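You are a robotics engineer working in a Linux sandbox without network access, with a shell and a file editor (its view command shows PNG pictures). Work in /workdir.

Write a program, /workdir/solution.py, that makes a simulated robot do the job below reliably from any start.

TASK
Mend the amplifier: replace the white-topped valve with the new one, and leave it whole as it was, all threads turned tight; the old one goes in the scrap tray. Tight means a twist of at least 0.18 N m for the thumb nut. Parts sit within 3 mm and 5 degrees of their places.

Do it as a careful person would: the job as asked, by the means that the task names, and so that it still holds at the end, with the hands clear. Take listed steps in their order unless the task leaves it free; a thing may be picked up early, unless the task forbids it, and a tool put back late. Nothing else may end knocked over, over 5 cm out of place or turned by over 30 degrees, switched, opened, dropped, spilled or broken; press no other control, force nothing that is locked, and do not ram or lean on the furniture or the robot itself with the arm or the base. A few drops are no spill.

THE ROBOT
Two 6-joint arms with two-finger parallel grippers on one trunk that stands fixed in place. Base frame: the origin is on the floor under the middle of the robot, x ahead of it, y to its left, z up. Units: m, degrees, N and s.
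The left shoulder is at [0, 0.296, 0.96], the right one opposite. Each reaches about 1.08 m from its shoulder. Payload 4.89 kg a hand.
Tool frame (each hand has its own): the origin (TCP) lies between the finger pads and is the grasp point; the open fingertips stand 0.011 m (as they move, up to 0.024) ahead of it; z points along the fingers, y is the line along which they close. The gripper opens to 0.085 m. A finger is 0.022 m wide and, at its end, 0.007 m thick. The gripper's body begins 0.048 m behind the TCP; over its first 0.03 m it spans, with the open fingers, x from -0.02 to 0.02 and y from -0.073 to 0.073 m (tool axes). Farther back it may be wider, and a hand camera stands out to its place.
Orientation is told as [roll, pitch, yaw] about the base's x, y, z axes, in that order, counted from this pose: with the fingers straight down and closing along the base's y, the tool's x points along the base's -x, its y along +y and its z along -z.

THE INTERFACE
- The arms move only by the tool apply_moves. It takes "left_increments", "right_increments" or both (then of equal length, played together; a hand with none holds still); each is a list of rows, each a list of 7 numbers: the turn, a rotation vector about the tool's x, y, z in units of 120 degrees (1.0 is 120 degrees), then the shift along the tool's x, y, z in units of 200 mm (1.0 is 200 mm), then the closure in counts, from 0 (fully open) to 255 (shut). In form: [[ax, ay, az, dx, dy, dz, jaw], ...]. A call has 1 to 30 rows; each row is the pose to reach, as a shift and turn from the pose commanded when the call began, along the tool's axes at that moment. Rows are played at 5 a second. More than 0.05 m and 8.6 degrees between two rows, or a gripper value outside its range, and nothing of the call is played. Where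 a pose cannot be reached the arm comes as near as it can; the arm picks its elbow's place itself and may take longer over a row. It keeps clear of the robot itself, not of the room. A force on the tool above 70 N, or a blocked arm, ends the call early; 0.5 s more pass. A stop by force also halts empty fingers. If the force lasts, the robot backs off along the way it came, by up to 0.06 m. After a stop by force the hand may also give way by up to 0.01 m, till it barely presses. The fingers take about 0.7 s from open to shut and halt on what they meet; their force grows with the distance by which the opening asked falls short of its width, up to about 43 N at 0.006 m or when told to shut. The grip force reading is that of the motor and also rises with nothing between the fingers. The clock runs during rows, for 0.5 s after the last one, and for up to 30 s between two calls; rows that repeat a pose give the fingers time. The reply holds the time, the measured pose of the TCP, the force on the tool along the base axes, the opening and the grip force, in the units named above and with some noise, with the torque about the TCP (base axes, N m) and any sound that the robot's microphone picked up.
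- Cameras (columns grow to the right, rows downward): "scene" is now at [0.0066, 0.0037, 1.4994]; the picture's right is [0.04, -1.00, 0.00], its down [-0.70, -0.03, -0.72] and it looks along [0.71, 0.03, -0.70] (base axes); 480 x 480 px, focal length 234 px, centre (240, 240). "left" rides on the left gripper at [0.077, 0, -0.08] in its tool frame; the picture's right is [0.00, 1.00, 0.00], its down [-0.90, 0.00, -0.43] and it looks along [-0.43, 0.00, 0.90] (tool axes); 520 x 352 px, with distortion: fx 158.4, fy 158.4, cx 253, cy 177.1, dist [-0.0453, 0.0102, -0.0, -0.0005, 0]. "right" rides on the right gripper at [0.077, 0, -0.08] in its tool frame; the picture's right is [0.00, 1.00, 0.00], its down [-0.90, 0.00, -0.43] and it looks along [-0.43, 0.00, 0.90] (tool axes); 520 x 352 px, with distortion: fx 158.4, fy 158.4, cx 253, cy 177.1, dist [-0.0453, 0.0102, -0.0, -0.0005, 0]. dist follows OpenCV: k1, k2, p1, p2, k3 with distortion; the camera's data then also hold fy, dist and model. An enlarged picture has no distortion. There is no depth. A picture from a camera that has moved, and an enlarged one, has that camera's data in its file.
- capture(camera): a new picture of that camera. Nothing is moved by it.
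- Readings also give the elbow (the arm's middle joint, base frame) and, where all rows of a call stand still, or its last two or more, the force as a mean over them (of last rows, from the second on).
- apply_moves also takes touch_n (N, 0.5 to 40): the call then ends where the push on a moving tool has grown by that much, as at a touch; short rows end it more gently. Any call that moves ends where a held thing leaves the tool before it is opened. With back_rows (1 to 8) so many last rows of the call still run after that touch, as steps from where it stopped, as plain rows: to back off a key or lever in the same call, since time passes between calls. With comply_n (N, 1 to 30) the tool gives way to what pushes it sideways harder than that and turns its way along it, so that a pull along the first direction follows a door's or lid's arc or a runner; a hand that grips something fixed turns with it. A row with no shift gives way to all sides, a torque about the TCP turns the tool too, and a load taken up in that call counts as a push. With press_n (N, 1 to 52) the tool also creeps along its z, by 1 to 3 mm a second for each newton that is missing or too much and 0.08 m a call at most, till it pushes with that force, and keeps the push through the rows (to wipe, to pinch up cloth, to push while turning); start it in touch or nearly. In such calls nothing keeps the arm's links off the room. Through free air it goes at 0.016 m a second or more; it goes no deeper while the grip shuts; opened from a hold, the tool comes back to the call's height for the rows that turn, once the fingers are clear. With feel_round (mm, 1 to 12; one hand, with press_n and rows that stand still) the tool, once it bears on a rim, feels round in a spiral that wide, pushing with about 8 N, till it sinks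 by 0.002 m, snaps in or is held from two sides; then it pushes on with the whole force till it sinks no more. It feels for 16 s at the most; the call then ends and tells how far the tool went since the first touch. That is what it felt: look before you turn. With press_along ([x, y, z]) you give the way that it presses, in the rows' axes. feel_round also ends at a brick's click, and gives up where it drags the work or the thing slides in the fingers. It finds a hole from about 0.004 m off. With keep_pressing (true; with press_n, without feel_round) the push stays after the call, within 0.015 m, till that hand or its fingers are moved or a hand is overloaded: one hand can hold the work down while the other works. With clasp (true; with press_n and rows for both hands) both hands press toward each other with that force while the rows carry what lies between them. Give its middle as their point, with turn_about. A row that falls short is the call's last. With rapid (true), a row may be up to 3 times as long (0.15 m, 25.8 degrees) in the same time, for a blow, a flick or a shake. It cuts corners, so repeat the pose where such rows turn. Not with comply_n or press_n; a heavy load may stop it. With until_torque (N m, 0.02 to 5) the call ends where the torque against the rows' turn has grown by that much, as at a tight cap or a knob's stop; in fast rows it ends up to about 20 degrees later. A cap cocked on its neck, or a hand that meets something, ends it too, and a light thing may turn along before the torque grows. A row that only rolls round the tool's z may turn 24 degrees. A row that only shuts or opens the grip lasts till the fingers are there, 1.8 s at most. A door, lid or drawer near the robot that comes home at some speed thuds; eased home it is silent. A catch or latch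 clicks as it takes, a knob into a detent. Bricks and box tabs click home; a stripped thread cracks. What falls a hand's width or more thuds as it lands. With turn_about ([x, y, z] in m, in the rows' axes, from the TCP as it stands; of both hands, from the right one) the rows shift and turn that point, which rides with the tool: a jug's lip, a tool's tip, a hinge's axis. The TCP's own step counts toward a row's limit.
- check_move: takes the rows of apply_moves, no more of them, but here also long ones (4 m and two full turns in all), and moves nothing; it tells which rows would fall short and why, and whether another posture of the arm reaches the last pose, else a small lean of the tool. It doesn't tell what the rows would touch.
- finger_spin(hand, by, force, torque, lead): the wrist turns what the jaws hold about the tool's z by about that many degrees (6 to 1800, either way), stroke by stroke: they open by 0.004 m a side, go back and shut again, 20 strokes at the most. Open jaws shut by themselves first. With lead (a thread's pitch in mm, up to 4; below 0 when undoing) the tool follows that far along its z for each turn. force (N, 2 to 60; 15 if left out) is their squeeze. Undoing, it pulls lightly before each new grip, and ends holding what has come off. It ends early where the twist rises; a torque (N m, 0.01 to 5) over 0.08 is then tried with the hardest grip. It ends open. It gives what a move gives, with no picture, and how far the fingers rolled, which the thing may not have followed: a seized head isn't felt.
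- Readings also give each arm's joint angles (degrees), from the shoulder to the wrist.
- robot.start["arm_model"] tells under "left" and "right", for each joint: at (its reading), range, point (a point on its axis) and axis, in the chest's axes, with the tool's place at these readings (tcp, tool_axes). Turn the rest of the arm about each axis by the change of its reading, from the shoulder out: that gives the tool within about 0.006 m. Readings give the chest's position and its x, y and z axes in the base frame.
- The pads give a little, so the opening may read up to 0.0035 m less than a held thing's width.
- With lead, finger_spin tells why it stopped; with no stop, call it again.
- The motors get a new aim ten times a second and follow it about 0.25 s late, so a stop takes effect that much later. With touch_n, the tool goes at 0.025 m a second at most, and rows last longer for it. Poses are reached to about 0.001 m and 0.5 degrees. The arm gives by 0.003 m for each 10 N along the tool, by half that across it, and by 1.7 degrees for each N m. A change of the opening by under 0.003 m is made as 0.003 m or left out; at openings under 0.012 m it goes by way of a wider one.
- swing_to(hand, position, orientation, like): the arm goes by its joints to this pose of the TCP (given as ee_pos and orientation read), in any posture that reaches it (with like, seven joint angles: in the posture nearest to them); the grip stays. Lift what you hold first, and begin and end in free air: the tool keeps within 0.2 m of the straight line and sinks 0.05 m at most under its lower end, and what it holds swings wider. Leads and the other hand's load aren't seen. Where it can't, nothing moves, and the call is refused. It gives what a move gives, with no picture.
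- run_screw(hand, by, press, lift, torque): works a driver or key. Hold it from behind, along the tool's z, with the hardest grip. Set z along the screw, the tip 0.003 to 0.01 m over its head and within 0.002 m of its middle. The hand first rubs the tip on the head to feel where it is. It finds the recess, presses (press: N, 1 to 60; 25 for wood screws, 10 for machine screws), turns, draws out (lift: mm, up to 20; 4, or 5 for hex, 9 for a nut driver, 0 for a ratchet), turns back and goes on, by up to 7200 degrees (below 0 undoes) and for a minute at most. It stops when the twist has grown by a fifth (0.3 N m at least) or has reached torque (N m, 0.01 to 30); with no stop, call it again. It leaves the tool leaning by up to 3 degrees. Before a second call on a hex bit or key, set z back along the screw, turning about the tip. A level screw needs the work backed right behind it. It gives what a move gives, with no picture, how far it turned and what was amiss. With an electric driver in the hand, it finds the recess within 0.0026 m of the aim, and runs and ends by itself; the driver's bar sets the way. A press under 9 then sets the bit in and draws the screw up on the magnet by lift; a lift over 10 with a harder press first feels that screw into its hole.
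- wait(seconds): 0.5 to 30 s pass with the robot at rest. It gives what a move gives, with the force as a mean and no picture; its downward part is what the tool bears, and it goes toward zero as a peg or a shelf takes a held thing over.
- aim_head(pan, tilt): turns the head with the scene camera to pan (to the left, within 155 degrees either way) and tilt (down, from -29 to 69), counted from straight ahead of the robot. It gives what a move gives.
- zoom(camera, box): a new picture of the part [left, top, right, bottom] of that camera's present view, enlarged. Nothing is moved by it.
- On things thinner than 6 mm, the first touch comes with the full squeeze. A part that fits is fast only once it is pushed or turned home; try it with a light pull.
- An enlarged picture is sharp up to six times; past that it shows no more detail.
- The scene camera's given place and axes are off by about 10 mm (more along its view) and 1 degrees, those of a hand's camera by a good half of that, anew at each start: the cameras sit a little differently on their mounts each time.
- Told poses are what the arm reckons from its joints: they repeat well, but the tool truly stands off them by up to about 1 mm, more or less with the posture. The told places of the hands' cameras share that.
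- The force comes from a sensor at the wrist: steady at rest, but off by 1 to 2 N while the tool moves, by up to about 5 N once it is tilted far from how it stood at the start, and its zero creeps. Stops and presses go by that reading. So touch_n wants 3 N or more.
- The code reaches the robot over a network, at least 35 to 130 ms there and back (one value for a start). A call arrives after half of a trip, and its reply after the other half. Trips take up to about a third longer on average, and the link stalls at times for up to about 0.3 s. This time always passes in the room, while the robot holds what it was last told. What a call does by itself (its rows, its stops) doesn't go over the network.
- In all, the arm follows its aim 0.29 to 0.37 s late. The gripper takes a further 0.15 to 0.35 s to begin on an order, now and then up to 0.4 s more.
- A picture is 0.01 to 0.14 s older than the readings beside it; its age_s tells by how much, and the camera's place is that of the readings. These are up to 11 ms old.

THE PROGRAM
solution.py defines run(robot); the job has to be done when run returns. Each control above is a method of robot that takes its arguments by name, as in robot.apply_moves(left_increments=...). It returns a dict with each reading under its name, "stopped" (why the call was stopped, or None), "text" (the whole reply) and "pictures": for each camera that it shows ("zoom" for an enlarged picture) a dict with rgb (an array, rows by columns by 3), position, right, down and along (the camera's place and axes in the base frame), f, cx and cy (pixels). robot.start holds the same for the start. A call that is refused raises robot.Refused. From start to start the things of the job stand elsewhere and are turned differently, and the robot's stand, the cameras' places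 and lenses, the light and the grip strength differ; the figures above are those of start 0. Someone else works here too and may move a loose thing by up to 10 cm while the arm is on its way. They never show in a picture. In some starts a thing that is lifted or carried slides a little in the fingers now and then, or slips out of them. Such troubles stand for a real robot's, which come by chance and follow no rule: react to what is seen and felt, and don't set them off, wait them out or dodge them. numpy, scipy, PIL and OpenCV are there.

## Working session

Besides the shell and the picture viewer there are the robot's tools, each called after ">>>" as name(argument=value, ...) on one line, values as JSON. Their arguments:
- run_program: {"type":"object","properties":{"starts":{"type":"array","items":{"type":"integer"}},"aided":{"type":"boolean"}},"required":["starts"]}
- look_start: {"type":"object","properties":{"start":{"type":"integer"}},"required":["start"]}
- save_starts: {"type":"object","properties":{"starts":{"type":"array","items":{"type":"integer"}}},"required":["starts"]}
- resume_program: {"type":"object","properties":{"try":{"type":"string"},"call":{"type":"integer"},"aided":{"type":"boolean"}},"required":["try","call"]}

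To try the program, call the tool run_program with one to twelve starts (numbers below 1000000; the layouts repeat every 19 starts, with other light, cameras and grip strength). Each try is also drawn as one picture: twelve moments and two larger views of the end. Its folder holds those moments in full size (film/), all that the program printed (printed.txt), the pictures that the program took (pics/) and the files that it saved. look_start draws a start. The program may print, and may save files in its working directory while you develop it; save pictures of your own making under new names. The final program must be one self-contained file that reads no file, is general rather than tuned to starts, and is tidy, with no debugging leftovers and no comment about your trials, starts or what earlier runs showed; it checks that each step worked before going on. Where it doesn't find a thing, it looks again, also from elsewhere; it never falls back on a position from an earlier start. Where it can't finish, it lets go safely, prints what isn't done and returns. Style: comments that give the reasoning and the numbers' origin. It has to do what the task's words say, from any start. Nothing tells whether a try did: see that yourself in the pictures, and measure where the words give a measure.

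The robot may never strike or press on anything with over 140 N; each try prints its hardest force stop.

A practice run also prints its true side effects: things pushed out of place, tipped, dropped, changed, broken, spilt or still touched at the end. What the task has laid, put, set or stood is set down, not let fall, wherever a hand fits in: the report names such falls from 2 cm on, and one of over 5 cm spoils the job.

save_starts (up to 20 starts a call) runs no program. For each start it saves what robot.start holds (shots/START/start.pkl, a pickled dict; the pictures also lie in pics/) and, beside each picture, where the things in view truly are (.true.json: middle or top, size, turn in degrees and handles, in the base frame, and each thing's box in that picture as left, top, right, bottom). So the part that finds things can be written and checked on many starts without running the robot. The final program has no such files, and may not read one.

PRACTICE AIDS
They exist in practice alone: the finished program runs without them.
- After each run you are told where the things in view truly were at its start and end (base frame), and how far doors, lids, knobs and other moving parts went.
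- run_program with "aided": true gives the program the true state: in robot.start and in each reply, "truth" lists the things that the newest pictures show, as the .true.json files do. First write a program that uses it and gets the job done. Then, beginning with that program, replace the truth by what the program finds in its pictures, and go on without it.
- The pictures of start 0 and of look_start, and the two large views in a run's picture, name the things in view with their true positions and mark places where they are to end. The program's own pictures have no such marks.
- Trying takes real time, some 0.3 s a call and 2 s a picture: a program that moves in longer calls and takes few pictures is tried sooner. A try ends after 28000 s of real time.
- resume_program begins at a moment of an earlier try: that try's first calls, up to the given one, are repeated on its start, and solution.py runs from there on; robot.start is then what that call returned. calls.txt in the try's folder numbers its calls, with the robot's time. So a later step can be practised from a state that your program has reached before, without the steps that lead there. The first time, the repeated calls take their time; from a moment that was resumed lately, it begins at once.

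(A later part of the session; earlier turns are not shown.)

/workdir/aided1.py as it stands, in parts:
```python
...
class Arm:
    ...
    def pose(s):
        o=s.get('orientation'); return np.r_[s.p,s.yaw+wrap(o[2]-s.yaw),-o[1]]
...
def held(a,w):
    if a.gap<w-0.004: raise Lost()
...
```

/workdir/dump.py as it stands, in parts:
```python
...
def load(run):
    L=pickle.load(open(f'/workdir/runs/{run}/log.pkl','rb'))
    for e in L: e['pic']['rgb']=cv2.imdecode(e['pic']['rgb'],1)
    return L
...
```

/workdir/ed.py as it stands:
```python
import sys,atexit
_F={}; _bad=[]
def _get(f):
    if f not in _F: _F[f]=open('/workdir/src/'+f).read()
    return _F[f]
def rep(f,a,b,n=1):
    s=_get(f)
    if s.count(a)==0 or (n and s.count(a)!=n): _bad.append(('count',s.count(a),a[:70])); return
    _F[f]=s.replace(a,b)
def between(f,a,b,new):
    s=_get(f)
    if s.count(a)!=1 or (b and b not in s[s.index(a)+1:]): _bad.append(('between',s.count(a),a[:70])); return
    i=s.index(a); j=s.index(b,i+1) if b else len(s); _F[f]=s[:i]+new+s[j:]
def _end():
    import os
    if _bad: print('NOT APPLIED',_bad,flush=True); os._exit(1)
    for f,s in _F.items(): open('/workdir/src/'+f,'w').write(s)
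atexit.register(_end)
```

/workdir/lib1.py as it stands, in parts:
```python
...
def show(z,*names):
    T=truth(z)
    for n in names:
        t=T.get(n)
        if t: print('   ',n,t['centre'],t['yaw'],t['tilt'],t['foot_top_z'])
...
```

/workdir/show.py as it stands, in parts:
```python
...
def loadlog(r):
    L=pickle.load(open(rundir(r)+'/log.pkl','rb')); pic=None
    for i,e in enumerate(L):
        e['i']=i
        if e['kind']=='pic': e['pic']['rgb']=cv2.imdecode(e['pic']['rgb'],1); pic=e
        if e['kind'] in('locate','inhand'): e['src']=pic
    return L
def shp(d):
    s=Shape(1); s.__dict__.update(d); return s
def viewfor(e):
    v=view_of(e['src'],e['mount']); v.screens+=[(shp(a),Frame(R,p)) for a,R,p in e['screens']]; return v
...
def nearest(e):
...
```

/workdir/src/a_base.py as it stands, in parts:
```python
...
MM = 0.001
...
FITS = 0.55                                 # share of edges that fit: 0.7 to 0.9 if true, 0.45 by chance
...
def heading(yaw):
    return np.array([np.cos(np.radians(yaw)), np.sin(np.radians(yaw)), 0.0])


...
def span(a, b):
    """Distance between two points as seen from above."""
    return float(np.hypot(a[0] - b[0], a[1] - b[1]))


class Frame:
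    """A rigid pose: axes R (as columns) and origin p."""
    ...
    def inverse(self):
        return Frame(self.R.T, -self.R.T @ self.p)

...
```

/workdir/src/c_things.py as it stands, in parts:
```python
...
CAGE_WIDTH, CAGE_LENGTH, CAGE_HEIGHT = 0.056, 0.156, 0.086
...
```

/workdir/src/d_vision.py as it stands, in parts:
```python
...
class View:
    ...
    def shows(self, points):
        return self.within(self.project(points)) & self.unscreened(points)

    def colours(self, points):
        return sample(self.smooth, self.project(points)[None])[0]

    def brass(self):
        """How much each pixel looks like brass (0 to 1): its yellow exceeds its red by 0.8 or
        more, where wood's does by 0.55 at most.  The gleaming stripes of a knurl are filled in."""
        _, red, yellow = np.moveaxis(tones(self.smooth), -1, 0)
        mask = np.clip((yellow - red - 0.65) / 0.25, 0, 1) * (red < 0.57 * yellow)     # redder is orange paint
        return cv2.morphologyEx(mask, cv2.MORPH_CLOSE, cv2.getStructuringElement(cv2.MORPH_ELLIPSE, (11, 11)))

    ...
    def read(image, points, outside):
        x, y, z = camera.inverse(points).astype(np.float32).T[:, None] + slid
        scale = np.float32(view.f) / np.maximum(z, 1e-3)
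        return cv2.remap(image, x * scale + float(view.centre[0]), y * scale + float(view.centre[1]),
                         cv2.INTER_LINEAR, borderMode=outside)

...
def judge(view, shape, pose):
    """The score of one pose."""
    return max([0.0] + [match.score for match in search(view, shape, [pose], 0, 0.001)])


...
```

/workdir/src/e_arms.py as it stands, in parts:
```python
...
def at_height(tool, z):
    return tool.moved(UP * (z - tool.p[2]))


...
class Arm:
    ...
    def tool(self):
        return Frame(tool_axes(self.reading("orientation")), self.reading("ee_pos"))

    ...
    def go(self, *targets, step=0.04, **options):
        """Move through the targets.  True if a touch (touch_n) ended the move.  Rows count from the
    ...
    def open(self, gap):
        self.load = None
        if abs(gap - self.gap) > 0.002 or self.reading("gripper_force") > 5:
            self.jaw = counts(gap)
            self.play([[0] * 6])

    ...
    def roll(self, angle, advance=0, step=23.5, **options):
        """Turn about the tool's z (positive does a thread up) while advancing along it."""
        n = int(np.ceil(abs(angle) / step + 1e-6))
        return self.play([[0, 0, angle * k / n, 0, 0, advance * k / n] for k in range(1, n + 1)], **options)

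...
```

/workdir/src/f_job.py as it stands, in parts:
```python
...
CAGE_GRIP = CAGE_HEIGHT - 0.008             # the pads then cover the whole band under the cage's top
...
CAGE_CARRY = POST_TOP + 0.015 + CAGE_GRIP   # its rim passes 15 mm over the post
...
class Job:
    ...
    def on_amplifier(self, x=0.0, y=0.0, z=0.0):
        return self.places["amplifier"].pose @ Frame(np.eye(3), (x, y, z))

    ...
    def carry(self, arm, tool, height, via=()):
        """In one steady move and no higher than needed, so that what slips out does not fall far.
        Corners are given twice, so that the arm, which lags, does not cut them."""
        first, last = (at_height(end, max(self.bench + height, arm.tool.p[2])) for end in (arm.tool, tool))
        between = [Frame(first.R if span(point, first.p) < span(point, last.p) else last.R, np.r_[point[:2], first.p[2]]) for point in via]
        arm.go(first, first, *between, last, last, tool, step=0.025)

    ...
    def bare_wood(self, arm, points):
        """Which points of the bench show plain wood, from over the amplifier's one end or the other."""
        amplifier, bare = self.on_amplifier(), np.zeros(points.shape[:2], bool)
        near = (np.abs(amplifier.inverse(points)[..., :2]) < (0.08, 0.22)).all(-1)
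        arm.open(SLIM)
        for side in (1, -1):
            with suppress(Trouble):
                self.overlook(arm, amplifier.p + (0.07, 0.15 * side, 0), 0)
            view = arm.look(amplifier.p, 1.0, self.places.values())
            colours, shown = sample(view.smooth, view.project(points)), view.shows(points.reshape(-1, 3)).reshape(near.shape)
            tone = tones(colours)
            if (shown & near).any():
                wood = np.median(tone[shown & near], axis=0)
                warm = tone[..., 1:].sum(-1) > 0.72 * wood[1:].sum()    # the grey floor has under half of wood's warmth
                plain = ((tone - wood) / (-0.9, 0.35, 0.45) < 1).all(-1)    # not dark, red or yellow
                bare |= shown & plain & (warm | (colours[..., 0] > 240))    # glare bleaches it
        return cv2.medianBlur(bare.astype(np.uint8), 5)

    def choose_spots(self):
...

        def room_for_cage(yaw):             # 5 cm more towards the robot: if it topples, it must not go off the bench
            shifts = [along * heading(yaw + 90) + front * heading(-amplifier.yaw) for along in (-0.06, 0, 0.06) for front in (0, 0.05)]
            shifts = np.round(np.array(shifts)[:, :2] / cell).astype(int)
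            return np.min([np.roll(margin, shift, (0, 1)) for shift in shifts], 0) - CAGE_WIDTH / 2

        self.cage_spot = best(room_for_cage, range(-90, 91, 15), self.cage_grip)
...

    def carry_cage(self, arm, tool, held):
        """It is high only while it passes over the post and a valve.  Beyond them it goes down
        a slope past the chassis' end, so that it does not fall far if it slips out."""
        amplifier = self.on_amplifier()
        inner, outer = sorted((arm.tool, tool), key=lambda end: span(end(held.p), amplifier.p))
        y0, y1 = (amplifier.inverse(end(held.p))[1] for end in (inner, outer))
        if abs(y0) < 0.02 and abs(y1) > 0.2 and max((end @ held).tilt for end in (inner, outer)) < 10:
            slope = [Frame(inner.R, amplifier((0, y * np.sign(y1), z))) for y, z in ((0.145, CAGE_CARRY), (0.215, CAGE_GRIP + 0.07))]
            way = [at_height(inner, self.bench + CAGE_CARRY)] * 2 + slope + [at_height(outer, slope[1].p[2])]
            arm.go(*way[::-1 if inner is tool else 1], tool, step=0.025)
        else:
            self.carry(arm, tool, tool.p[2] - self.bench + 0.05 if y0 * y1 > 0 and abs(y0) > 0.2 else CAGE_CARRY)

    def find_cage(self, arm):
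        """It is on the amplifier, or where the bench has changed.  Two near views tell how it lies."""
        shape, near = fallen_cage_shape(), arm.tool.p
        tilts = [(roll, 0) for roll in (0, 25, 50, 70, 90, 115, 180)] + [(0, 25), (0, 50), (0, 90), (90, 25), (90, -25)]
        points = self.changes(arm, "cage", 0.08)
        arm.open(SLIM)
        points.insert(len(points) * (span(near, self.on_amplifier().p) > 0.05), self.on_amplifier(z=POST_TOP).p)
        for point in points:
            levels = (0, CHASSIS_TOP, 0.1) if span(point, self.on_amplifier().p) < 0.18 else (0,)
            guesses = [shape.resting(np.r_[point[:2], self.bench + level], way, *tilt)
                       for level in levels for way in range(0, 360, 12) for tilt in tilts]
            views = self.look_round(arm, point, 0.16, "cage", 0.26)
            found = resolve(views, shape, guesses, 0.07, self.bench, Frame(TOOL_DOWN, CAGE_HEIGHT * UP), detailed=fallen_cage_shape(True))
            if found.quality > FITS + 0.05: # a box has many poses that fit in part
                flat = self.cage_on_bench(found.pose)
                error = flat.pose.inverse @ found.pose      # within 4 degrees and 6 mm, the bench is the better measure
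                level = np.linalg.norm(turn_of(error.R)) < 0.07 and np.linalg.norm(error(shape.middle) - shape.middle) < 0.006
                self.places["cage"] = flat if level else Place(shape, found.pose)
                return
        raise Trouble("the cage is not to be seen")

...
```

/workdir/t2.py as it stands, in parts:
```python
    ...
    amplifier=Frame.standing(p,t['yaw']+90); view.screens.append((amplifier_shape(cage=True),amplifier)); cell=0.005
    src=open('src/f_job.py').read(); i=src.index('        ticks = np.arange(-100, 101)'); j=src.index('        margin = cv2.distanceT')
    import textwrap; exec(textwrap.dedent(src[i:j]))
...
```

View /workdir/v/a.png

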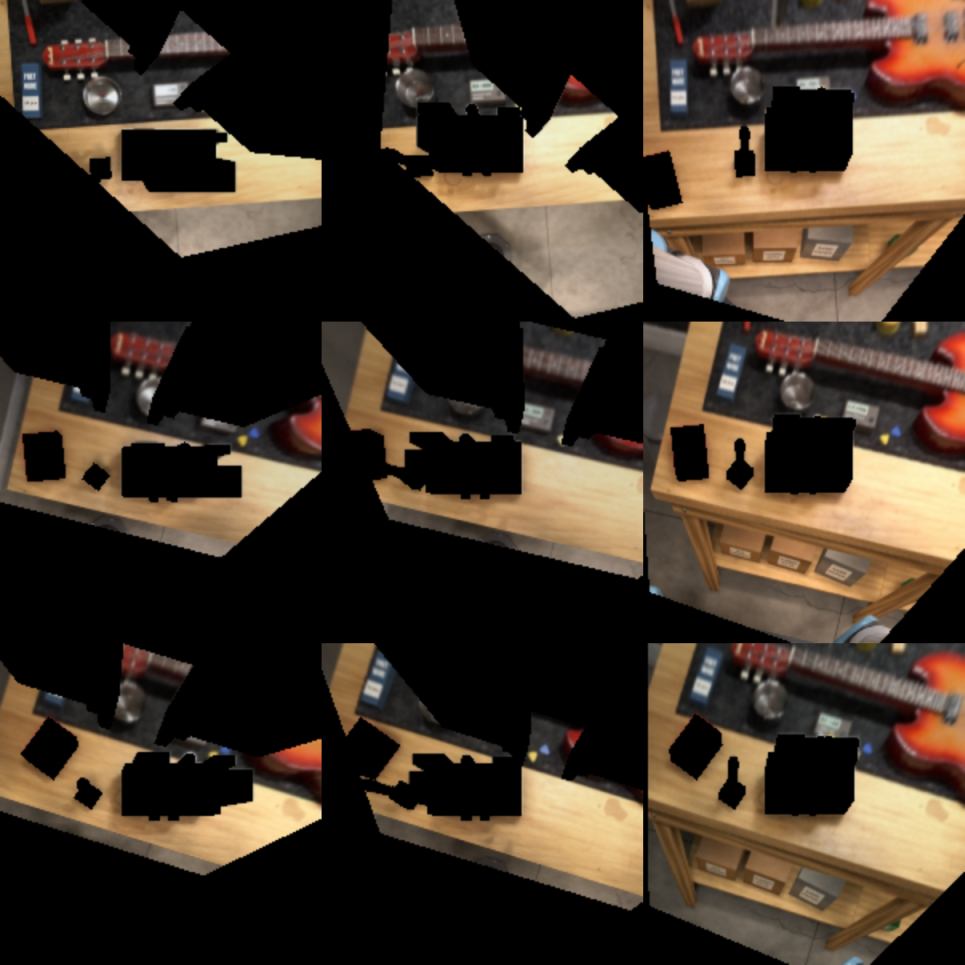

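```bash
cd /workdir && cat > p1.py <<'E'
from ed import *
f='f_job.py'
rep(f,'''                bare |= shown & plain & (warm | (colours[..., 0] > 240))    # glare bleaches it
''','''                bleached = colours[..., 0] > 0.85 * np.percentile(view.smooth[..., 0], 99.9)    # red clips in a lamp's pool
                bare |= shown & plain & (warm | bleached)
''')
rep(f,'''            shifts = [along * heading(yaw + 90) + front * heading(-amplifier.yaw) for along in (-0.06, 0, 0.06) for front in (0, 0.05)]
            shifts = np.round(np.array(shifts)[:, :2] / cell).astype(int)
            return np.min([np.roll(margin, shift, (0, 1)) for shift in shifts], 0) - CAGE_WIDTH / 2
''','''            def room(front):
                shifts = np.outer((-0.06, 0, 0.06), heading(yaw + 90)) + front * heading(-amplifier.yaw)
                return np.min([np.roll(margin, shift, (0, 1)) for shift in np.round(shifts[:, :2] / cell).astype(int)], 0) - CAGE_WIDTH / 2
            return np.minimum(room(0), np.maximum(room(0.05), 0.021))
''')
E
python3 p1.py && python3 t3.py 042 043 044 | awk '{print $1,$2,$4,$5,$6,$7,$8,$9}' | head -30; python3 show.py 044_start40 all | grep -n -A12 "put_cage_back\|seat_cage" | head -40 | cut -c1-220
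```

```text
042_start27 True [('[140 -260]', 0), ('[40 -220]', 0)]
042_start29 True [('[120 -260]', 30), ('[20 -280]', 0)]
042_start30 True [('[140 -260]', 0), ('[40 -220]', 0)]
043_start31 True [('[60 -280]', 0), ('[-20 -220]', 0)]
043_start32 True [('[80 -280]', 0), ('[-20 -220]', 0)]
043_start33 True [('[140 -260]', 0), ('[40 -220]', 0)]
043_start34 True [('[140 -260]', 0), ('[40 -220]', 0)]
043_start35 True [('[-20 -280]', 0), ('[-120 -280]', 0)]
043_start36 True [('[60 -280]', 0), ('[-40 -220]', 0)]
043_start37 True [('[-40 -280]', 0), ('[-120 -180]', 0)]
043_start38 True [('[0 -280]', 0), ('[-80 -220]', 0)]
044_start39 True [('[60 -280]', 0), ('[-40 -220]', 0)]
044_start40 True [('[20 -280]', 0), ('[-80 -360]', 0)]
044_start41 True [('[160 -260]', 15), ('[60 -240]', 0)]
044_start42 True [('[-40 -260]', 0), ('[60 -240]', 0)]
044_start43 True [('[-40 -280]', 0), ('[-120 -180]', 0)]
044_start44 True [('[-20 -280]', 0), ('[-120 -240]', 0)]
044_start45 True [('[180 -240]', 30), ('[60 -220]', 0)]
044_start46 True [('[140 -260]', 0), ('[40 -220]', 0)]
044_start47 True [('[-40 -280]', -15), ('[-120 -180]', 0)]
044_start48 True [('[120 -260]', 30), ('[20 -280]', 0)]
044_start49 True [('[140 -260]', 0), ('[40 -220]', 0)]
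044_start57 True [('[0 -280]', 0), ('[-80 -220]', 0)]
155:193 279.4 NOTE STATE 146 put_cage_back
156:194 282.4 seat_cage/overlook/travel r n11 [587.4 -151.4 1099.7] [-0.1 0.2 12.0] F[-0.3 -0.2 -0.2] Tz0.02 g79.5/0   
157:196 282.4 put_cage_back/seat_cage/watch/see LOC r r0.008 s=0.59 d[0.6 0.9 -0.4] 0.4 tilt0.0 guitar a err[1.5 -0.0 -1.2] 0.5 tt0
158:197 286.2 seat_cage/pick/approach/travel r n14 [700.8 -413.0 996.6] [0.3 0.1 -77.5] F[-0.1 0.4 0.2] Tz0.02 g79.5/0   
159:199 286.2 put_cage_back/seat_cage/pick/watch/see LOC r r0.015 s=0.88 d[0.9 -0.5 1.5] 0.3 tilt0.0 valve ca err[0.1 0.1 -0.0] -0.1 tt0
160:200 287.4 seat_cage/pick r n1 [699.8 -413.8 987.4] [0.3 0.1 -77.0] F[0.0 -0.3 0.0] Tz0.0 g79.5/0   
161:201 290.6 seat_cage/pick r n12 [700.0 -414.0 927.6] [-0.2 0.0 -77.0] F[-0.4 0.0 0.3] Tz0.02 g79.5/0 {'touch_n': 5}  
162:203 290.6 put_cage_back/seat_cage/pick/see LOC r r0.008 s=0.83 d[-0.1 -0.4 0.2] 0.0 tilt0.0 valve ca err[-0.1 -0.3 0.2] -0.1 tt0
163:204 291.7 seat_cage/pick r n1 [699.8 -414.8 928.8] [-0.2 0.0 -77.0] F[-0.5 -0.4 0.2] Tz0.01 g79.5/0   
164:205 293.3 seat_cage/pick r n1 [699.9 -414.7 928.7] [-0.2 0.0 -77.0] F[-0.6 -0.1 0.4] Tz-0.02 g56.0/31   
165:206 296.3 seat_cage/carry_cage r n19 [646.2 -273.7 1093.3] [-0.1 -0.2 -77.5] F[-0.1 -0.5 -0.2] Tz0.02 g46.7/0  STOP ['stopped in row 12 (right hand): the held thing left the tool; the commanded pose is now the measur
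166-207 296.3 NOTE STATE 156 find_cage
167-208 299.3 find_cage/changes/rest/travel r n10 [399.7 -499.8 1219.3] [0.0 0.1 -0.2] F[-0.1 0.2 -0.2] Tz0.01 g46.7/0   ['heard: thud, thud']
168-209 300.4 find_cage/changes/look_over_bench r naim_head [399.8 -499.7 1219.3] [0.1 0.0 -0.2] F[0.0 0.0 -0.4] Tz0.02 g46.7/0 {'pan': -11.550726514736441, 'tilt': 45.783827339875344}  
169-212 302.5 find_cage r n1 [399.8 -499.7 1219.3] [0.1 0.0 -0.2] F[-0.1 0.3 -0.5] Tz0.01 g41.6/0   
170-213 306.0 find_cage/look_round/travel r n11 [616.7 -143.5 1109.4] [-0.1 0.0 66.5] F[-0.4 -0.4 0.1] Tz0.0 g41.6/0   
171-215 309.1 find_cage/look_round/travel r n11 [618.0 -144.6 1109.6] [-0.2 -0.1 -13.8] F[-0.3 0.0 -0.1] Tz0.0 g41.6/0   
172:217 309.1 put_cage_back/find_cage LOC r rres s=0.71 d[-20.7 16.8 130.7] 12.7 tilt167.7 new valv err[-9.7 -24.6 89.2] 0.7 tt1
173:218 328.6 seat_cage/overlook/travel r n4 [588.7 -151.4 1099.8] [0.1 0.2 12.5] F[0.0 -0.5 -0.3] Tz0.01 g41.6/0   
174:220 328.6 put_cage_back/seat_cage/watch/see LOC r r0.008 s=0.73 d[0.7 -0.7 -0.2] 0.3 tilt0.0 guitar a err[2.1 -0.7 -1.4] 0.8 tt0
175:221 330.5 seat_cage/pick r n1 [588.7 -151.3 1099.9] [0.1 0.1 12.5] F[-0.1 -0.4 0.0] Tz0.0 g79.5/0   
176:222 334.4 seat_cage/pick/approach/travel r n16 [598.3 -147.2 1038.6] [-3.4 -18.1 103.7] F[0.2 0.4 -0.2] Tz0.01 g79.5/0   
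177:224 334.4 put_cage_back/seat_cage/pick/watch/see LOC r r0.015 s=0.13 d[12.8 -18.3 -0.3] 1.0 tilt167.7 new valv err[3.1 -42.9 88.9] 1.7 tt1
178-225 334.4 NOTE STATE 170 find_cage
179-226 339.0 ck/watch/find_cage/changes/rest/travel r n17 [399.9 -500.5 1219.6] [0.0 0.0 0.2] F[0.0 0.0 0.2] Tz0.0 g79.5/0   
180-227 340.1 atch/find_cage/changes/look_over_bench r naim_head [400.0 -500.5 1219.5] [-0.1 0.1 0.2] F[-0.1 0.2 -0.1] Tz0.0 g79.5/0 {'pan': -11.632040727137504, 'tilt': 45.89706855016989}  
181:230 342.1 seat_cage/pick/watch/find_cage r n1 [400.0 -500.5 1219.5] [-0.1 0.1 0.2] F[-0.2 0.2 -0.1] Tz0.0 g41.6/0   
182-231 345.2 pick/watch/find_cage/look_round/travel r n11 [620.0 -144.5 1111.0] [0.1 -0.2 66.0] F[0.0 0.1 0.0] Tz0.0 g41.6/0   
183-233 348.3 pick/watch/find_cage/look_round/travel r n11 [618.8 -145.6 1109.7] [-0.1 -0.3 -13.5] F[-0.3 -0.4 0.0] Tz0.01 g41.6/0   
184:235 348.3 put_cage_back/seat_cage/pick/watch/find_cage LOC r rres s=0.67 d[-20.3 17.5 130.3] -167.3 tilt166.8 new valv err[-8.7 -24.6 88.8] -179.3 tt1
185:236 367.2 seat_cage/pick r n1 [618.7 -145.5 1109.8] [0.0 -0.3 -13.9] F[-0.2 -0.5 -0.2] Tz0.01 g79.5/0   
186:237 371.8 seat_cage/pick/approach/travel r n19 [599.1 -145.9 1039.3] [-2.4 -17.3 103.8] F[0.3 0.8 0.3] Tz0.02 g79.5/0   
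187:239 371.8 put_cage_back/seat_cage/pick/watch/see LOC r r0.015 s=0.14 d[12.7 -17.7 -0.7] 1.0 tilt166.8 new valv err[4.0 -42.3 88.0] -178.3 tt1
188-240 371.8 NOTE STATE 182 find_cage
189-241 376.1 ck/watch/find_cage/changes/rest/travel r n17 [399.2 -499.0 1220.7] [-0.1 -0.1 0.0] F[-0.5 0.4 -0.2] Tz0.0 g79.5/0   
190-242 377.3 atch/find_cage/changes/look_over_bench r naim_head [399.1 -499.1 1220.9] [-0.2 0.0 0.1] F[-0.4 0.2 -0.1] Tz0.0 g79.5/0 {'pan': -11.632040727137504, 'tilt': 45.89706855016989}  
191:245 379.3 seat_cage/pick/watch/find_cage r n1 [399.1 -499.1 1221.0] [-0.2 0.0 -0.2] F[-0.4 0.7 -0.2] Tz0.01 g41.6/0   
192-246 382.4 pick/watch/find_cage/look_round/travel r n11 [618.6 -143.9 1109.7] [0.3 0.2 66.4] F[-0.5 -0.3 -0.2] Tz0.01 g41.6/0   
193-248 385.4 pick/watch/find_cage/look_round/travel r n11 [618.4 -145.9 1109.6] [0.1 -0.3 -14.1] F[-0.3 0.0 -0.1] Tz0.0 g41.6/0   
194:250 385.4 put_cage_back/seat_cage/pick/watch/find_cage LOC r rres s=0.69 d[-20.8 17.2 130.9] 12.7 tilt167.1 new valv err[-9.2 -24.9 89.4] 0.7 tt1
```

View /workdir/v/a.png

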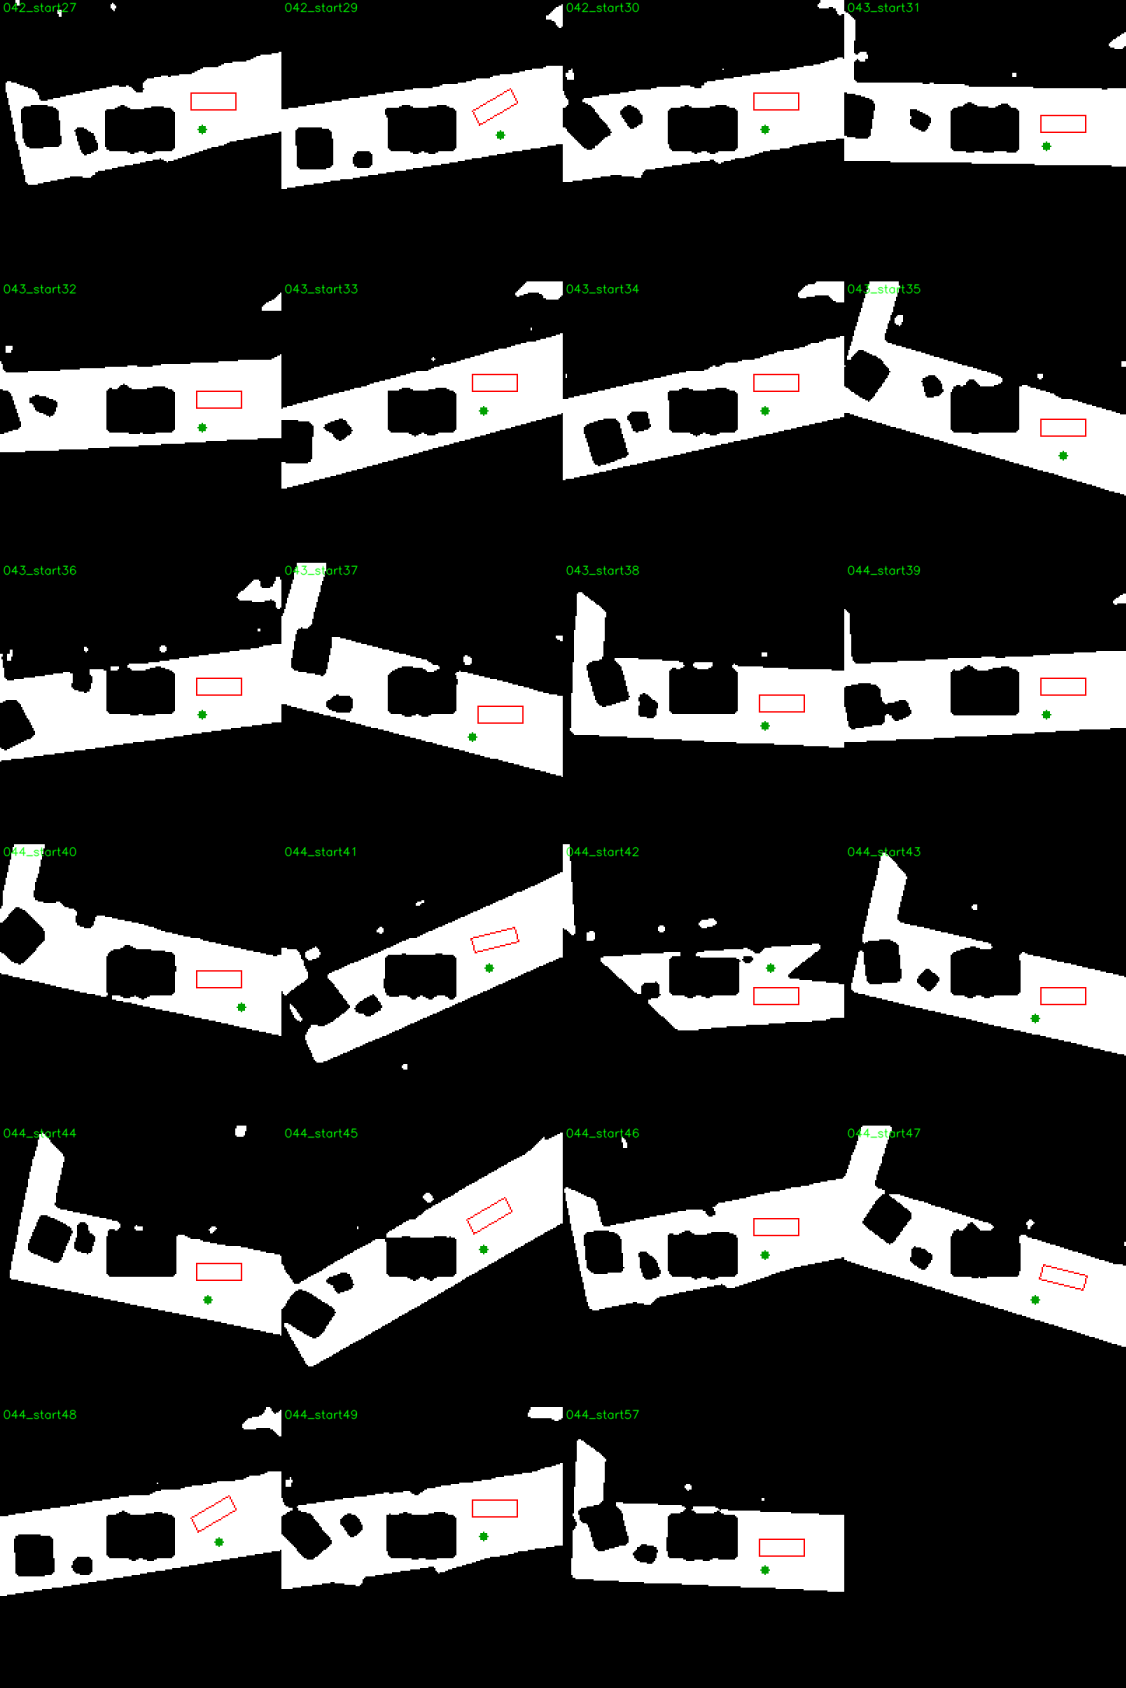

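```bash
cd /workdir && cat > t5.py <<'E'
exec(open('/workdir/show.py').read().split("if __name__")[0])
n=0
for d in sorted(glob.glob('/workdir/runs/*')):
    try: L=pickle.load(open(d+'/log.pkl','rb')); pr=open(d+'/printed.txt').read()
    except Exception as e: continue
    if not isinstance(L,list) or not L or 'kind' not in L[0]: continue
    M=[e for e in L if e['kind']=='move']
    for a,b in zip(M,M[1:]):
        if 'left the tool' in str(b['stopped']):
            h=b['hand']; dp=np.array(b['read'][h+'_ee_pos'])-a['read'][h+'_ee_pos']
            print(d.split('/')[-1],'INJ' if 'INJECT' in pr else '   ',b['tag'].split('/')[0],b['tag'].split('/')[-1],'dt',round(b['t']-a['t'],1),'rows',b['rows'][0],'horiz',round(1000*np.hypot(*dp[:2])),'dz',round(1000*dp[2]),[x[:18] for x in b['extra']])
E
python3 t5.py
```

```text
016_start0     take_off_nut carry_nut_away dt 1.2 rows 2 horiz 0 dz 13 ['stopped in row 2 (']
016_start1     take_off_nut carry_nut_away dt 4.8 rows 21 horiz 318 dz 0 ['heard: thud', 'stopped in row 21 ']
019_start3     take_off_cage carry dt 2.1 rows 24 horiz 33 dz 109 ['stopped in row 8 (']
026_start2     take_off_nut carry dt 3.0 rows 29 horiz 114 dz 6 ['stopped in row 12 ']
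027_start2     pick pick dt 1.8 rows 1 horiz 0 dz -1 ['stopped in row 1 (']
027_start2     pick pick dt 1.9 rows 1 horiz 0 dz 0 ['stopped in row 1 (']
028_start2     park_nut carry dt 6.2 rows 30 horiz 11 dz 36 ['stopped in row 27 ']
030_start3     take_off_cage carry dt 5.5 rows 26 horiz 278 dz -4 ['heard: thud', 'stopped in row 25 ']
035_start24 INJ take_off_cage find_cage dt 2.4 rows 1 horiz 0 dz 0 ['stopped in row 1 (']
041_start26 INJ take_off_cage carry_cage dt 1.5 rows 24 horiz 1 dz 95 ['stopped in row 5 (']
041_start26 INJ put_cage_back carry dt 1.9 rows 21 horiz 1 dz 156 ['stopped in row 7 (']
042_start29 INJ take_off_cage carry_cage dt 1.4 rows 26 horiz 1 dz 95 ['stopped in row 5 (']
043_start31     put_cage_back carry_cage dt 1.5 rows 20 horiz 33 dz 68 ['stopped in row 5 (']
043_start34     put_cage_back carry_cage dt 1.7 rows 22 horiz 56 dz 67 ['stopped in row 6 (']
043_start34     put_cage_back carry dt 1.5 rows 30 horiz 1 dz 27 ['stopped in row 4 (']
044_start40     put_cage_back carry_cage dt 3.0 rows 19 horiz 151 dz 165 ['stopped in row 12 ']
044_start57     take_off_nut carry dt 6.9 rows 30 horiz 234 dz -19 ['heard: thud', 'stopped in row 30 ']
044_start57     take_off_nut carry dt 1.8 rows 30 horiz 0 dz 102 ['stopped in row 5 (']
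```

```bash
cd /workdir && python3 show.py 044_start40 pics 203 210 214 217 224 && ls runs/044_start40/film
```

```text
00_0s.png
01_22s.png
02_64s.png
03_89s.png
04_114s.png
05_148s.png
06_216s.png
07_274s.png
08_340s.png
09_411s.png
10_517s.png
11_580s.png
```

View /workdir/v/a.png

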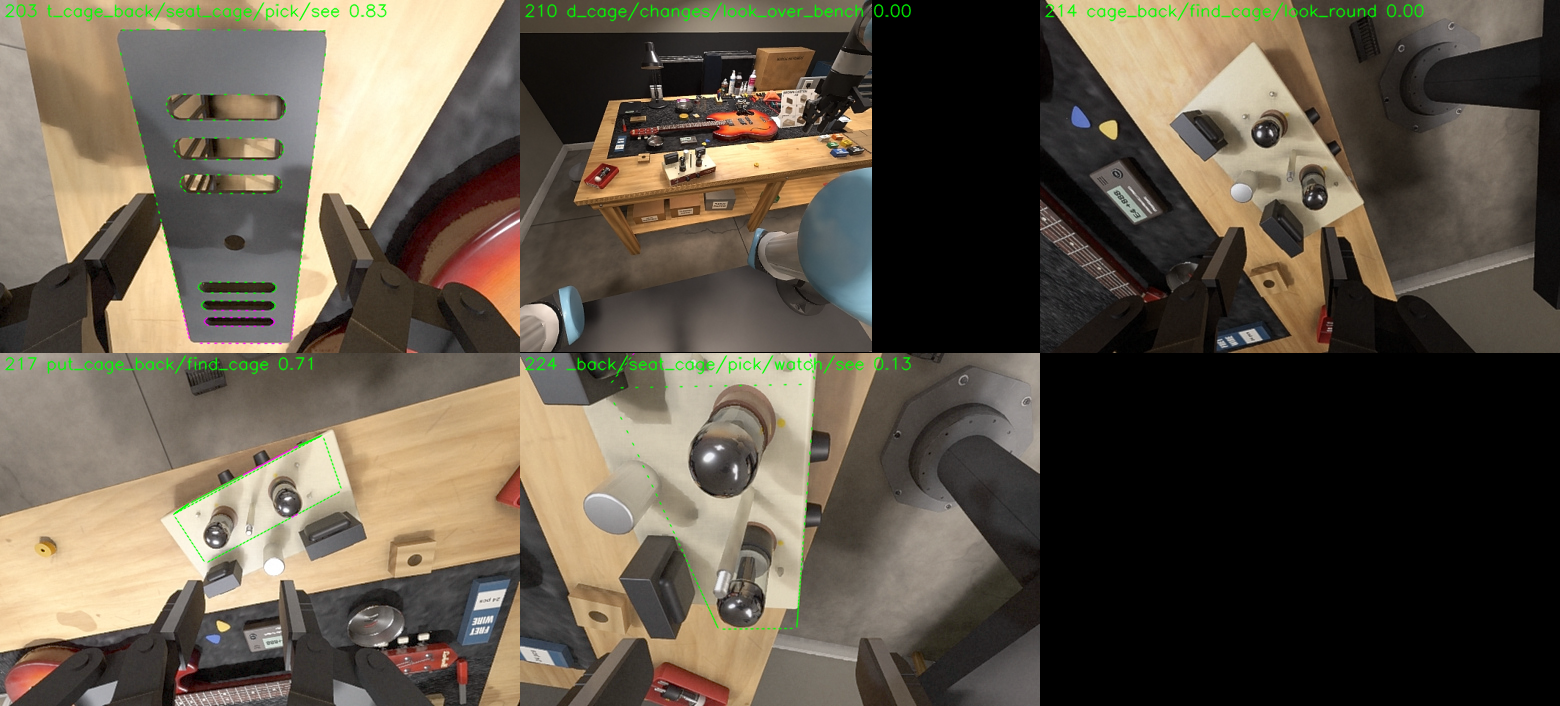

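```bash
cd /workdir && python3 -c "import mujoco" 2>&1 | tail -1; cat > t6.py <<'E'
exec(open('/workdir/show.py').read().split("if __name__")[0])
for d in sorted(glob.glob('/workdir/runs/04*'))+sorted(glob.glob('/workdir/runs/03[5-9]*')):
    try: L=loadlog(d)
    except Exception as e: continue
    for e in [e for e in L if e['kind']=='locate' and e.get('radius')=='res' and 'find_cage' in e['tag']][:3]:
        v=viewfor(e); s=shp(e['shape']); pose=Frame(e['R'],e['p'])
        P=pose(np.mgrid[-24:25:12,-72:73:12,7:80:18].reshape(3,-1).T*MM); k=v.shows(P)
        c=v.colours(P)[k][:,0]; ref=np.percentile(v.smooth[...,0],95)
        print(d[-11:],e['i'],'q',round(e['score'],2),'tilt',round(pose.tilt),'judge',round(judge(v,s,pose),2),'shown',k.mean().round(2),(np.percentile(c,[30,50])/ref).round(2) if k.any() else '',nearest(e)[:45])
E
python3 t6.py
```

```text
040_start28 10 q 0.6 tilt 96 judge 0.42 shown 0.9 [0.68 0.81] white-to err[50.2 -24.9 77.9] -76.4 tt0
041_start25 115 q 0.8 tilt 90 judge 0.43 shown 0.99 [0.32 0.35] valve ca err[42.7 5.1 -1.1] -162.2 tt90
041_start26 115 q 0.83 tilt 1 judge 0.51 shown 0.79 [0.3  0.35] valve ca err[-1.5 0.9 0.4] -0.0 tt0
041_start26 229 q 0.84 tilt 0 judge 0.59 shown 1.0 [0.42 0.45] valve ca err[-0.9 -0.4 0.4] 0.4 tt0
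041_start26 250 q 0.83 tilt 0 judge 0.57 shown 1.0 [0.44 0.48] valve ca err[-1.8 0.5 0.4] -179.9 tt0
041_start28 116 q 0.74 tilt 2 judge 0.36 shown 1.0 [0.32 0.37] valve ca err[-13.1 -2.2 -58.3] 179.4 tt90
041_start28 220 q 0.86 tilt 90 judge 0.51 shown 1.0 [0.33 0.38] valve ca err[-42.2 -5.4 0.6] 30.9 tt90
042_start29 116 q 0.82 tilt 14 judge 0.37 shown 0.78 [0.34 0.36] valve ca err[20.3 -3.1 1.8] -179.5 tt0
042_start29 131 q 0.8 tilt 1 judge 0.54 shown 0.79 [0.28 0.34] valve ca err[-1.3 0.8 0.1] 0.4 tt0
043_start31 209 q 0.83 tilt 0 judge 0.59 shown 1.0 [0.43 0.51] valve ca err[-1.1 0.1 -0.9] 0.3 tt0
043_start34 209 q 0.79 tilt 90 judge 0.47 shown 1.0 [0.33 0.4 ] valve ca err[43.1 -9.2 0.5] 89.9 tt90
043_start34 234 q 0.79 tilt 90 judge 0.48 shown 1.0 [0.34 0.41] valve ca err[43.1 -7.7 -1.1] 90.4 tt90
044_start40 217 q 0.71 tilt 168 judge 0.28 shown 0.74 [0.75 0.86] new valv err[-9.7 -24.6 89.2] 0.7 tt1
044_start40 235 q 0.67 tilt 167 judge 0.23 shown 0.74 [0.76 0.86] new valv err[-8.7 -24.6 88.8] -179.3 tt1
044_start40 250 q 0.69 tilt 167 judge 0.26 shown 0.75 [0.77 0.85] new valv err[-9.2 -24.9 89.4] 0.7 tt1
044_start48 210 q 0.79 tilt 0 judge 0.6 shown 1.0 [0.41 0.5 ] valve ca err[0.4 0.6 0.3] -0.2 tt0
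044_start49 204 q 0.82 tilt 0 judge 0.6 shown 1.0 [0.4  0.43] valve ca err[0.7 0.4 -0.7] -0.2 tt0
036_start28 116 q 0.79 tilt 178 judge 0.48 shown 1.0 [0.13 0.21] valve ca err[1.5 1.5 38.9] -0.4 tt180
038_start28 10 q 0.79 tilt 178 judge 0.47 shown 1.0 [0.1  0.17] valve ca err[1.4 1.7 38.7] 179.5 tt180
039_start28 10 q 0.79 tilt 178 judge 0.48 shown 1.0 [0.09 0.17] valve ca err[1.5 1.4 39.0] -0.5 tt180
039_start28 35 q 0.61 tilt 97 judge 0.42 shown 1.0 [0.15 0.21] valve ca err[198.1 -39.8 -39.2] -0.6 tt90
039_start28 40 q 0.48 tilt 88 judge 0.07 shown 0.98 [0.19 0.42] valve ca err[-43.7 -17.4 -7.9] 85.5 tt90
```

```bash
cd /workdir && cat > p1.py <<'E'
from ed import *
f='f_job.py'
rep(f,'''            if found.quality > FITS + 0.05: # a box has many poses that fit in part
''','''            inside = found.pose(np.mgrid[-24:25:12, -72:73:12, 7:80:18].reshape(3, -1).T * MM)
            if found.quality > FITS + 0.05 and views[0].is_dark(inside):    # the pale chassis has like edges
''')
rep('d_vision.py','''    def brass(self):''','''    def is_dark(self, points):
        """Black paint shows under 0.45 of the picture's brightest parts, wood and cream 0.7 or more."""
        return np.percentile(self.colours(points)[:, 0], 30) < 0.56 * np.percentile(self.smooth[..., 0], 95)

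    def brass(self):''')
between(f,'    def carry_cage(self, arm, tool, held):','    def find_cage(','''    def carry_cage(self, arm, tool, held):
        """It is high only while it passes over the post and a valve; then it goes down a slope past
        the chassis' end, and it never goes nearer to the bench's edge than it must.  If it slips
        out, it then neither falls far nor tumbles off the bench."""
        amplifier = self.on_amplifier()
        inner, outer = sorted((arm.tool, tool), key=lambda end: span(end(held.p), amplifier.p))
        (_, y0, _), (x1, y1, _) = (amplifier.inverse(end(held.p)) for end in (inner, outer))
        if abs(y0) < 0.02 and abs(y1) > 0.2 and max((end @ held).tilt for end in (inner, outer)) < 10:
            way = [at_height(inner, self.bench + CAGE_CARRY)] * 2
            for y, z in ((0.145, CAGE_CARRY), (0.225, CAGE_GRIP + 0.07)):   # its end is 9 mm past the valve, 23 past the chassis
                way.append(Frame(inner.R, amplifier((max(x1 * y / abs(y1), 0.025), y * np.sign(y1), z))))
            way.append(at_height(outer, way[-1].p[2]))
            arm.go(*way[::-1 if inner is tool else 1], tool, step=0.025)
        else:
            self.carry(arm, tool, tool.p[2] - self.bench + 0.05 if y0 * y1 > 0 and abs(y0) > 0.2 else CAGE_CARRY)

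''')
rep(f,'room(0.05), 0.021','room(0.07), 0.021')
rep(f,'# 5 cm more towards the robot','# 7 cm more towards the robot')
E
python3 p1.py && python3 t3.py 042 043 044 | awk '{print $1,$2,$4,$5,$6,$7,$8,$9}' | head -30; python3 show.py 044_start48 all | sed -n '/put_cage_back/,$p' | head -24 | cut -c1-200;  python3 show.py 044_start57 see | sed -n '/find_nut/,$p' | head -24 | cut -c1-200
```

```text
042_start27 True [('[160 -260]', 15), ('[40 -220]', 0)]
042_start29 True [('[120 -280]', 15), ('[20 -280]', 0)]
042_start30 True [('[140 -260]', 0), ('[40 -220]', 0)]
043_start31 True [('[80 -280]', 0), ('[-20 -220]', 0)]
043_start32 True [('[100 -280]', 0), ('[0 -220]', 0)]
043_start33 True [('[160 -260]', 15), ('[40 -220]', 0)]
043_start34 True [('[140 -260]', 0), ('[40 -220]', 0)]
043_start35 True [('[-20 -280]', -15), ('[-100 -200]', 0)]
043_start36 True [('[80 -280]', 0), ('[-20 -220]', 0)]
043_start37 True [('[-20 -280]', -15), ('[-100 -180]', 0)]
043_start38 True [('[20 -280]', 0), ('[-80 -220]', 0)]
044_start39 True [('[80 -280]', 0), ('[-20 -220]', 0)]
044_start40 True [('[40 -280]', 0), ('[-60 -280]', 0)]
044_start41 True [('[180 -240]', 30), ('[60 -240]', 0)]
044_start42 True [('[-40 -200]', 30), ('[-120 40]', 0)]
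044_start43 True [('[-20 -280]', -15), ('[-100 -180]', 0)]
044_start44 True [('[-20 -280]', 0), ('[-120 -240]', 0)]
044_start45 True [('[200 -220]', 30), ('[80 -220]', 0)]
044_start46 True [('[160 -260]', 0), ('[40 -220]', 0)]
044_start47 True [('[-40 -280]', -15), ('[-120 -180]', 0)]
044_start48 True [('[120 -280]', 15), ('[20 -280]', 0)]
044_start49 True [('[140 -260]', 0), ('[40 -220]', 0)]
044_start57 True [('[20 -280]', 0), ('[-80 -220]', 0)]
187 269.2 NOTE STATE 142 put_cage_back
188 272.4 seat_cage/overlook/travel r n12 [609.6 -129.5 1098.1] [-0.2 0.2 -9.1] F[0.3 -0.2 0.7] Tz0.0 g79.6/0   
190 272.4 put_cage_back/seat_cage/watch/see LOC r r0.008 s=0.61 d[1.5 1.7 0.1] -0.2 tilt0.0 guitar a err[0.9 1.5 -1.4] -0.4 tt0
191 276.1 seat_cage/pick/approach/travel r n14 [715.4 -430.4 997.2] [0.0 -0.3 80.5] F[0.1 0.3 0.6] Tz0.0 g79.6/0   
193 276.1 put_cage_back/seat_cage/pick/watch/see LOC r r0.015 s=0.87 d[0.0 0.3 1.5] 0.3 tilt0.0 valve ca err[0.4 1.0 0.8] -0.0 tt0
194 277.3 seat_cage/pick r n1 [715.6 -429.1 989.4] [0.0 0.2 81.0] F[0.1 -0.3 0.5] Tz0.0 g79.6/0   
195 280.1 seat_cage/pick r n13 [715.5 -429.2 949.2] [-0.2 0.2 81.0] F[-0.7 -0.5 1.9] Tz0.01 g79.9/0 {'touch_n': 5} STOP 
196 281.8 seat_cage/pick r n5 [715.8 -429.3 1018.8] [-0.1 0.2 81.0] F[0.0 -0.4 0.0] Tz-0.01 g79.6/0   
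197 282.7 seat_cage/pick/approach r n1 [715.2 -428.0 998.5] [0.0 -0.3 81.0] F[0.1 -0.2 0.7] Tz0.01 g79.6/0   
199 282.7 put_cage_back/seat_cage/pick/watch/see LOC r r0.015 s=0.32 d[25.8 -14.9 -1.1] 0.0 tilt0.0 valve ca err[-7.8 -55.9 -0.3] -0.0 tt0
200 282.7 NOTE STATE 151 find_cage
201 286.3 ck/watch/find_cage/changes/rest/travel r n13 [399.6 -499.7 1220.1] [0.1 -0.2 -0.4] F[0.5 0.0 0.0] Tz-0.02 g79.6/0   
202 287.4 atch/find_cage/changes/look_over_bench r naim_head [399.9 -499.6 1220.2] [0.1 0.0 -0.2] F[0.6 0.1 -0.5] Tz-0.01 g79.6/0 {'pan': -10.312938878773545, 'tilt': 44.953885864489855}  
205 289.4 seat_cage/pick/watch/find_cage r n1 [399.9 -499.7 1220.2] [0.1 0.0 -0.2] F[0.8 0.0 -0.3] Tz-0.01 g41.6/0   
206 292.1 pick/watch/find_cage/look_round/travel r n9 [713.9 -379.9 1108.3] [-0.1 0.4 43.7] F[0.5 -0.2 0.0] Tz0.0 g41.6/0   
208 295.1 pick/watch/find_cage/look_round/travel r n11 [713.5 -380.1 1109.0] [0.0 -0.1 -36.5] F[0.3 -0.3 0.0] Tz0.0 g41.6/0   
210 295.1 put_cage_back/seat_cage/pick/watch/find_cage LOC r rres s=0.79 d[35.5 -7.0 1.3] -9.2 tilt0.3 valve ca err[0.4 0.6 0.3] -0.2 tt0
211 303.1 seat_cage/pick r n1 [713.4 -380.1 1109.1] [0.0 -0.1 -36.4] F[0.3 -0.3 0.0] Tz0.0 g79.6/0   
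212 307.2 seat_cage/pick/approach/travel r n17 [749.6 -387.8 997.5] [-0.2 -0.1 80.7] F[0.5 -0.2 0.9] Tz-0.02 g79.6/0   
214 307.2 put_cage_back/seat_cage/pick/watch/see LOC r r0.015 s=0.71 d[1.0 -0.5 1.1] 0.1 tilt0.0 valve ca err[1.6 -0.0 0.1] -0.1 tt0
215 308.3 seat_cage/pick r n1 [751.1 -387.8 988.0] [-0.2 -0.1 80.7] F[0.1 0.2 0.3] Tz0.0 g79.6/0   
216 311.5 seat_cage/pick r n12 [750.4 -387.8 927.9] [0.2 -0.1 81.1] F[0.1 -0.3 0.6] Tz0.0 g79.6/0 {'touch_n': 5}  
218 311.5 put_cage_back/seat_cage/pick/see LOC r r0.008 s=0.74 d[-0.4 -0.0 0.9] -0.0 tilt0.0 valve ca err[1.2 -0.0 0.9] -0.1 tt0
219 312.6 seat_cage/pick r n1 [750.4 -387.8 928.1] [0.2 -0.1 81.1] F[0.2 -0.4 0.9] Tz0.0 g79.6/0   
90 144.6 NOTE STATE 73 find_nut
102 157.2 take_off_nut/unscrew_nut/find_nut LOC r rres s=0.72 d[1.8 -2.1 14.3] -77.6 tilt178.3 thumb nu err[-1.3 -0.4 6.6] -44.6 tt180
106 170.2 off_nut/unscrew_nut/put_nut_aside/pick/watch/see LOC r r0.015 s=0.64 d[-0.1 0.9 0.7] 0.0 tilt178.3 thumb nu err[-1.4 0.5 7.3] -44.6 tt180
110 174.2 take_off_nut/unscrew_nut/put_nut_aside/pick/see LOC r r0.008 s=0.56 d[0.2 0.3 0.2] 0.0 tilt178.3 thumb nu err[-1.2 0.8 7.4] -44.6 tt180
114 178.5 NOTE STATE 93 find_nut
126 193.4 take_off_nut/unscrew_nut/put_nut_aside/find_nut LOC r rres s=0.73 d[2.4 -2.0 14.2] -159.5 tilt178.7 thumb nu err[-0.8 -0.1 6.5] -136.5 tt180
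130 205.7 off_nut/unscrew_nut/put_nut_aside/pick/watch/see LOC r r0.015 s=0.65 d[0.0 0.9 0.6] -0.0 tilt178.7 thumb nu err[-0.8 0.7 7.1] -136.5 tt180
134 209.9 take_off_nut/unscrew_nut/put_nut_aside/pick/see LOC r r0.008 s=0.57 d[0.3 0.1 0.4] -0.0 tilt178.7 thumb nu err[-0.4 0.8 7.5] -136.5 tt180
141 229.0 NOTE STATE 116 find_nut
153 246.5 _nut/unscrew_nut/put_nut_aside/park_nut/find_nut LOC r rres s=0.79 d[0.0 -11.2 11.4] -179.1 tilt90.0 thumb nu err[-1.3 -7.4 -1.3] 90.9 tt90
157 257.2 off_nut/unscrew_nut/put_nut_aside/pick/watch/see LOC r r0.015 s=0.65 d[-0.1 -1.0 1.6] 0.0 tilt90.0 thumb nu err[-1.4 -8.4 0.3] 90.9 tt90
161 261.1 take_off_nut/unscrew_nut/put_nut_aside/pick/see LOC r r0.008 s=0.70 d[-0.1 0.5 0.4] 0.0 tilt90.0 thumb nu err[-1.4 -7.9 0.7] 90.9 tt90
168 274.4 NOTE STATE 139 find_nut
180 291.9 _nut/unscrew_nut/put_nut_aside/park_nut/find_nut LOC r rres s=0.85 d[-1.4 -1.7 0.1] -102.0 tilt1.1 thumb nu err[-0.8 -0.9 -0.6] -125.0 tt0
181 291.9 NOTE STATE 150 take_off_cage
185 303.1 take_off_cage/pick/watch/see LOC r r0.015 s=0.79 d[-0.1 0.1 0.2] -0.1 tilt0.0 guitar a err[-0.8 -1.1 0.6] -0.4 tt0
189 307.7 take_off_cage/pick/see LOC r r0.008 s=0.77 d[0.4 0.3 0.5] -0.3 tilt0.0 guitar a err[-0.4 -0.8 1.0] -0.7 tt0
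197 325.2 NOTE STATE 163 scrap_old_valve
200 329.0 scrap_old_valve/ensure_calibrated/calibrate LOC l r0.05 s=0.44 d[-6.7 -4.5 1.2] -2.1 tilt0.0 guitar a err[-7.1 -5.3 2.2] -2.8 tt0
201 329.0 scrap_old_valve/ensure_calibrated/calibrate LOC l r0.05 s=0.50 d[-4.7 -4.4 1.8] 0.0 tilt0.0 guitar a err[-5.1 -5.1 2.8] -0.7 tt0
202 329.0 scrap_old_valve/ensure_calibrated/calibrate LOC l r0.05 s=0.67 d[-5.8 -4.6 5.7] 0.7 tilt0.0 guitar a err[-6.2 -5.4 6.7] -0.1 tt0
203 329.0 scrap_old_valve/ensure_calibrated/calibrate LOC l r0.05 s=0.69 d[-1.5 -5.6 1.6] 0.7 tilt0.0 guitar a err[-1.9 -6.4 2.7] -0.0 tt0
204 329.0 scrap_old_valve/ensure_calibrated/calibrate LOC l r0.05 s=0.69 d[2.9 -6.6 -2.5] 0.7 tilt0.0 guitar a err[2.5 -7.3 -1.5] -0.0 tt0
205 329.0 scrap_old_valve/ensure_calibrated/calibrate LOC l r0.05 s=0.64 d[6.8 -7.4 -5.9] 0.8 tilt0.0 guitar a err[6.4 -8.2 -4.9] 0.0 tt0
```

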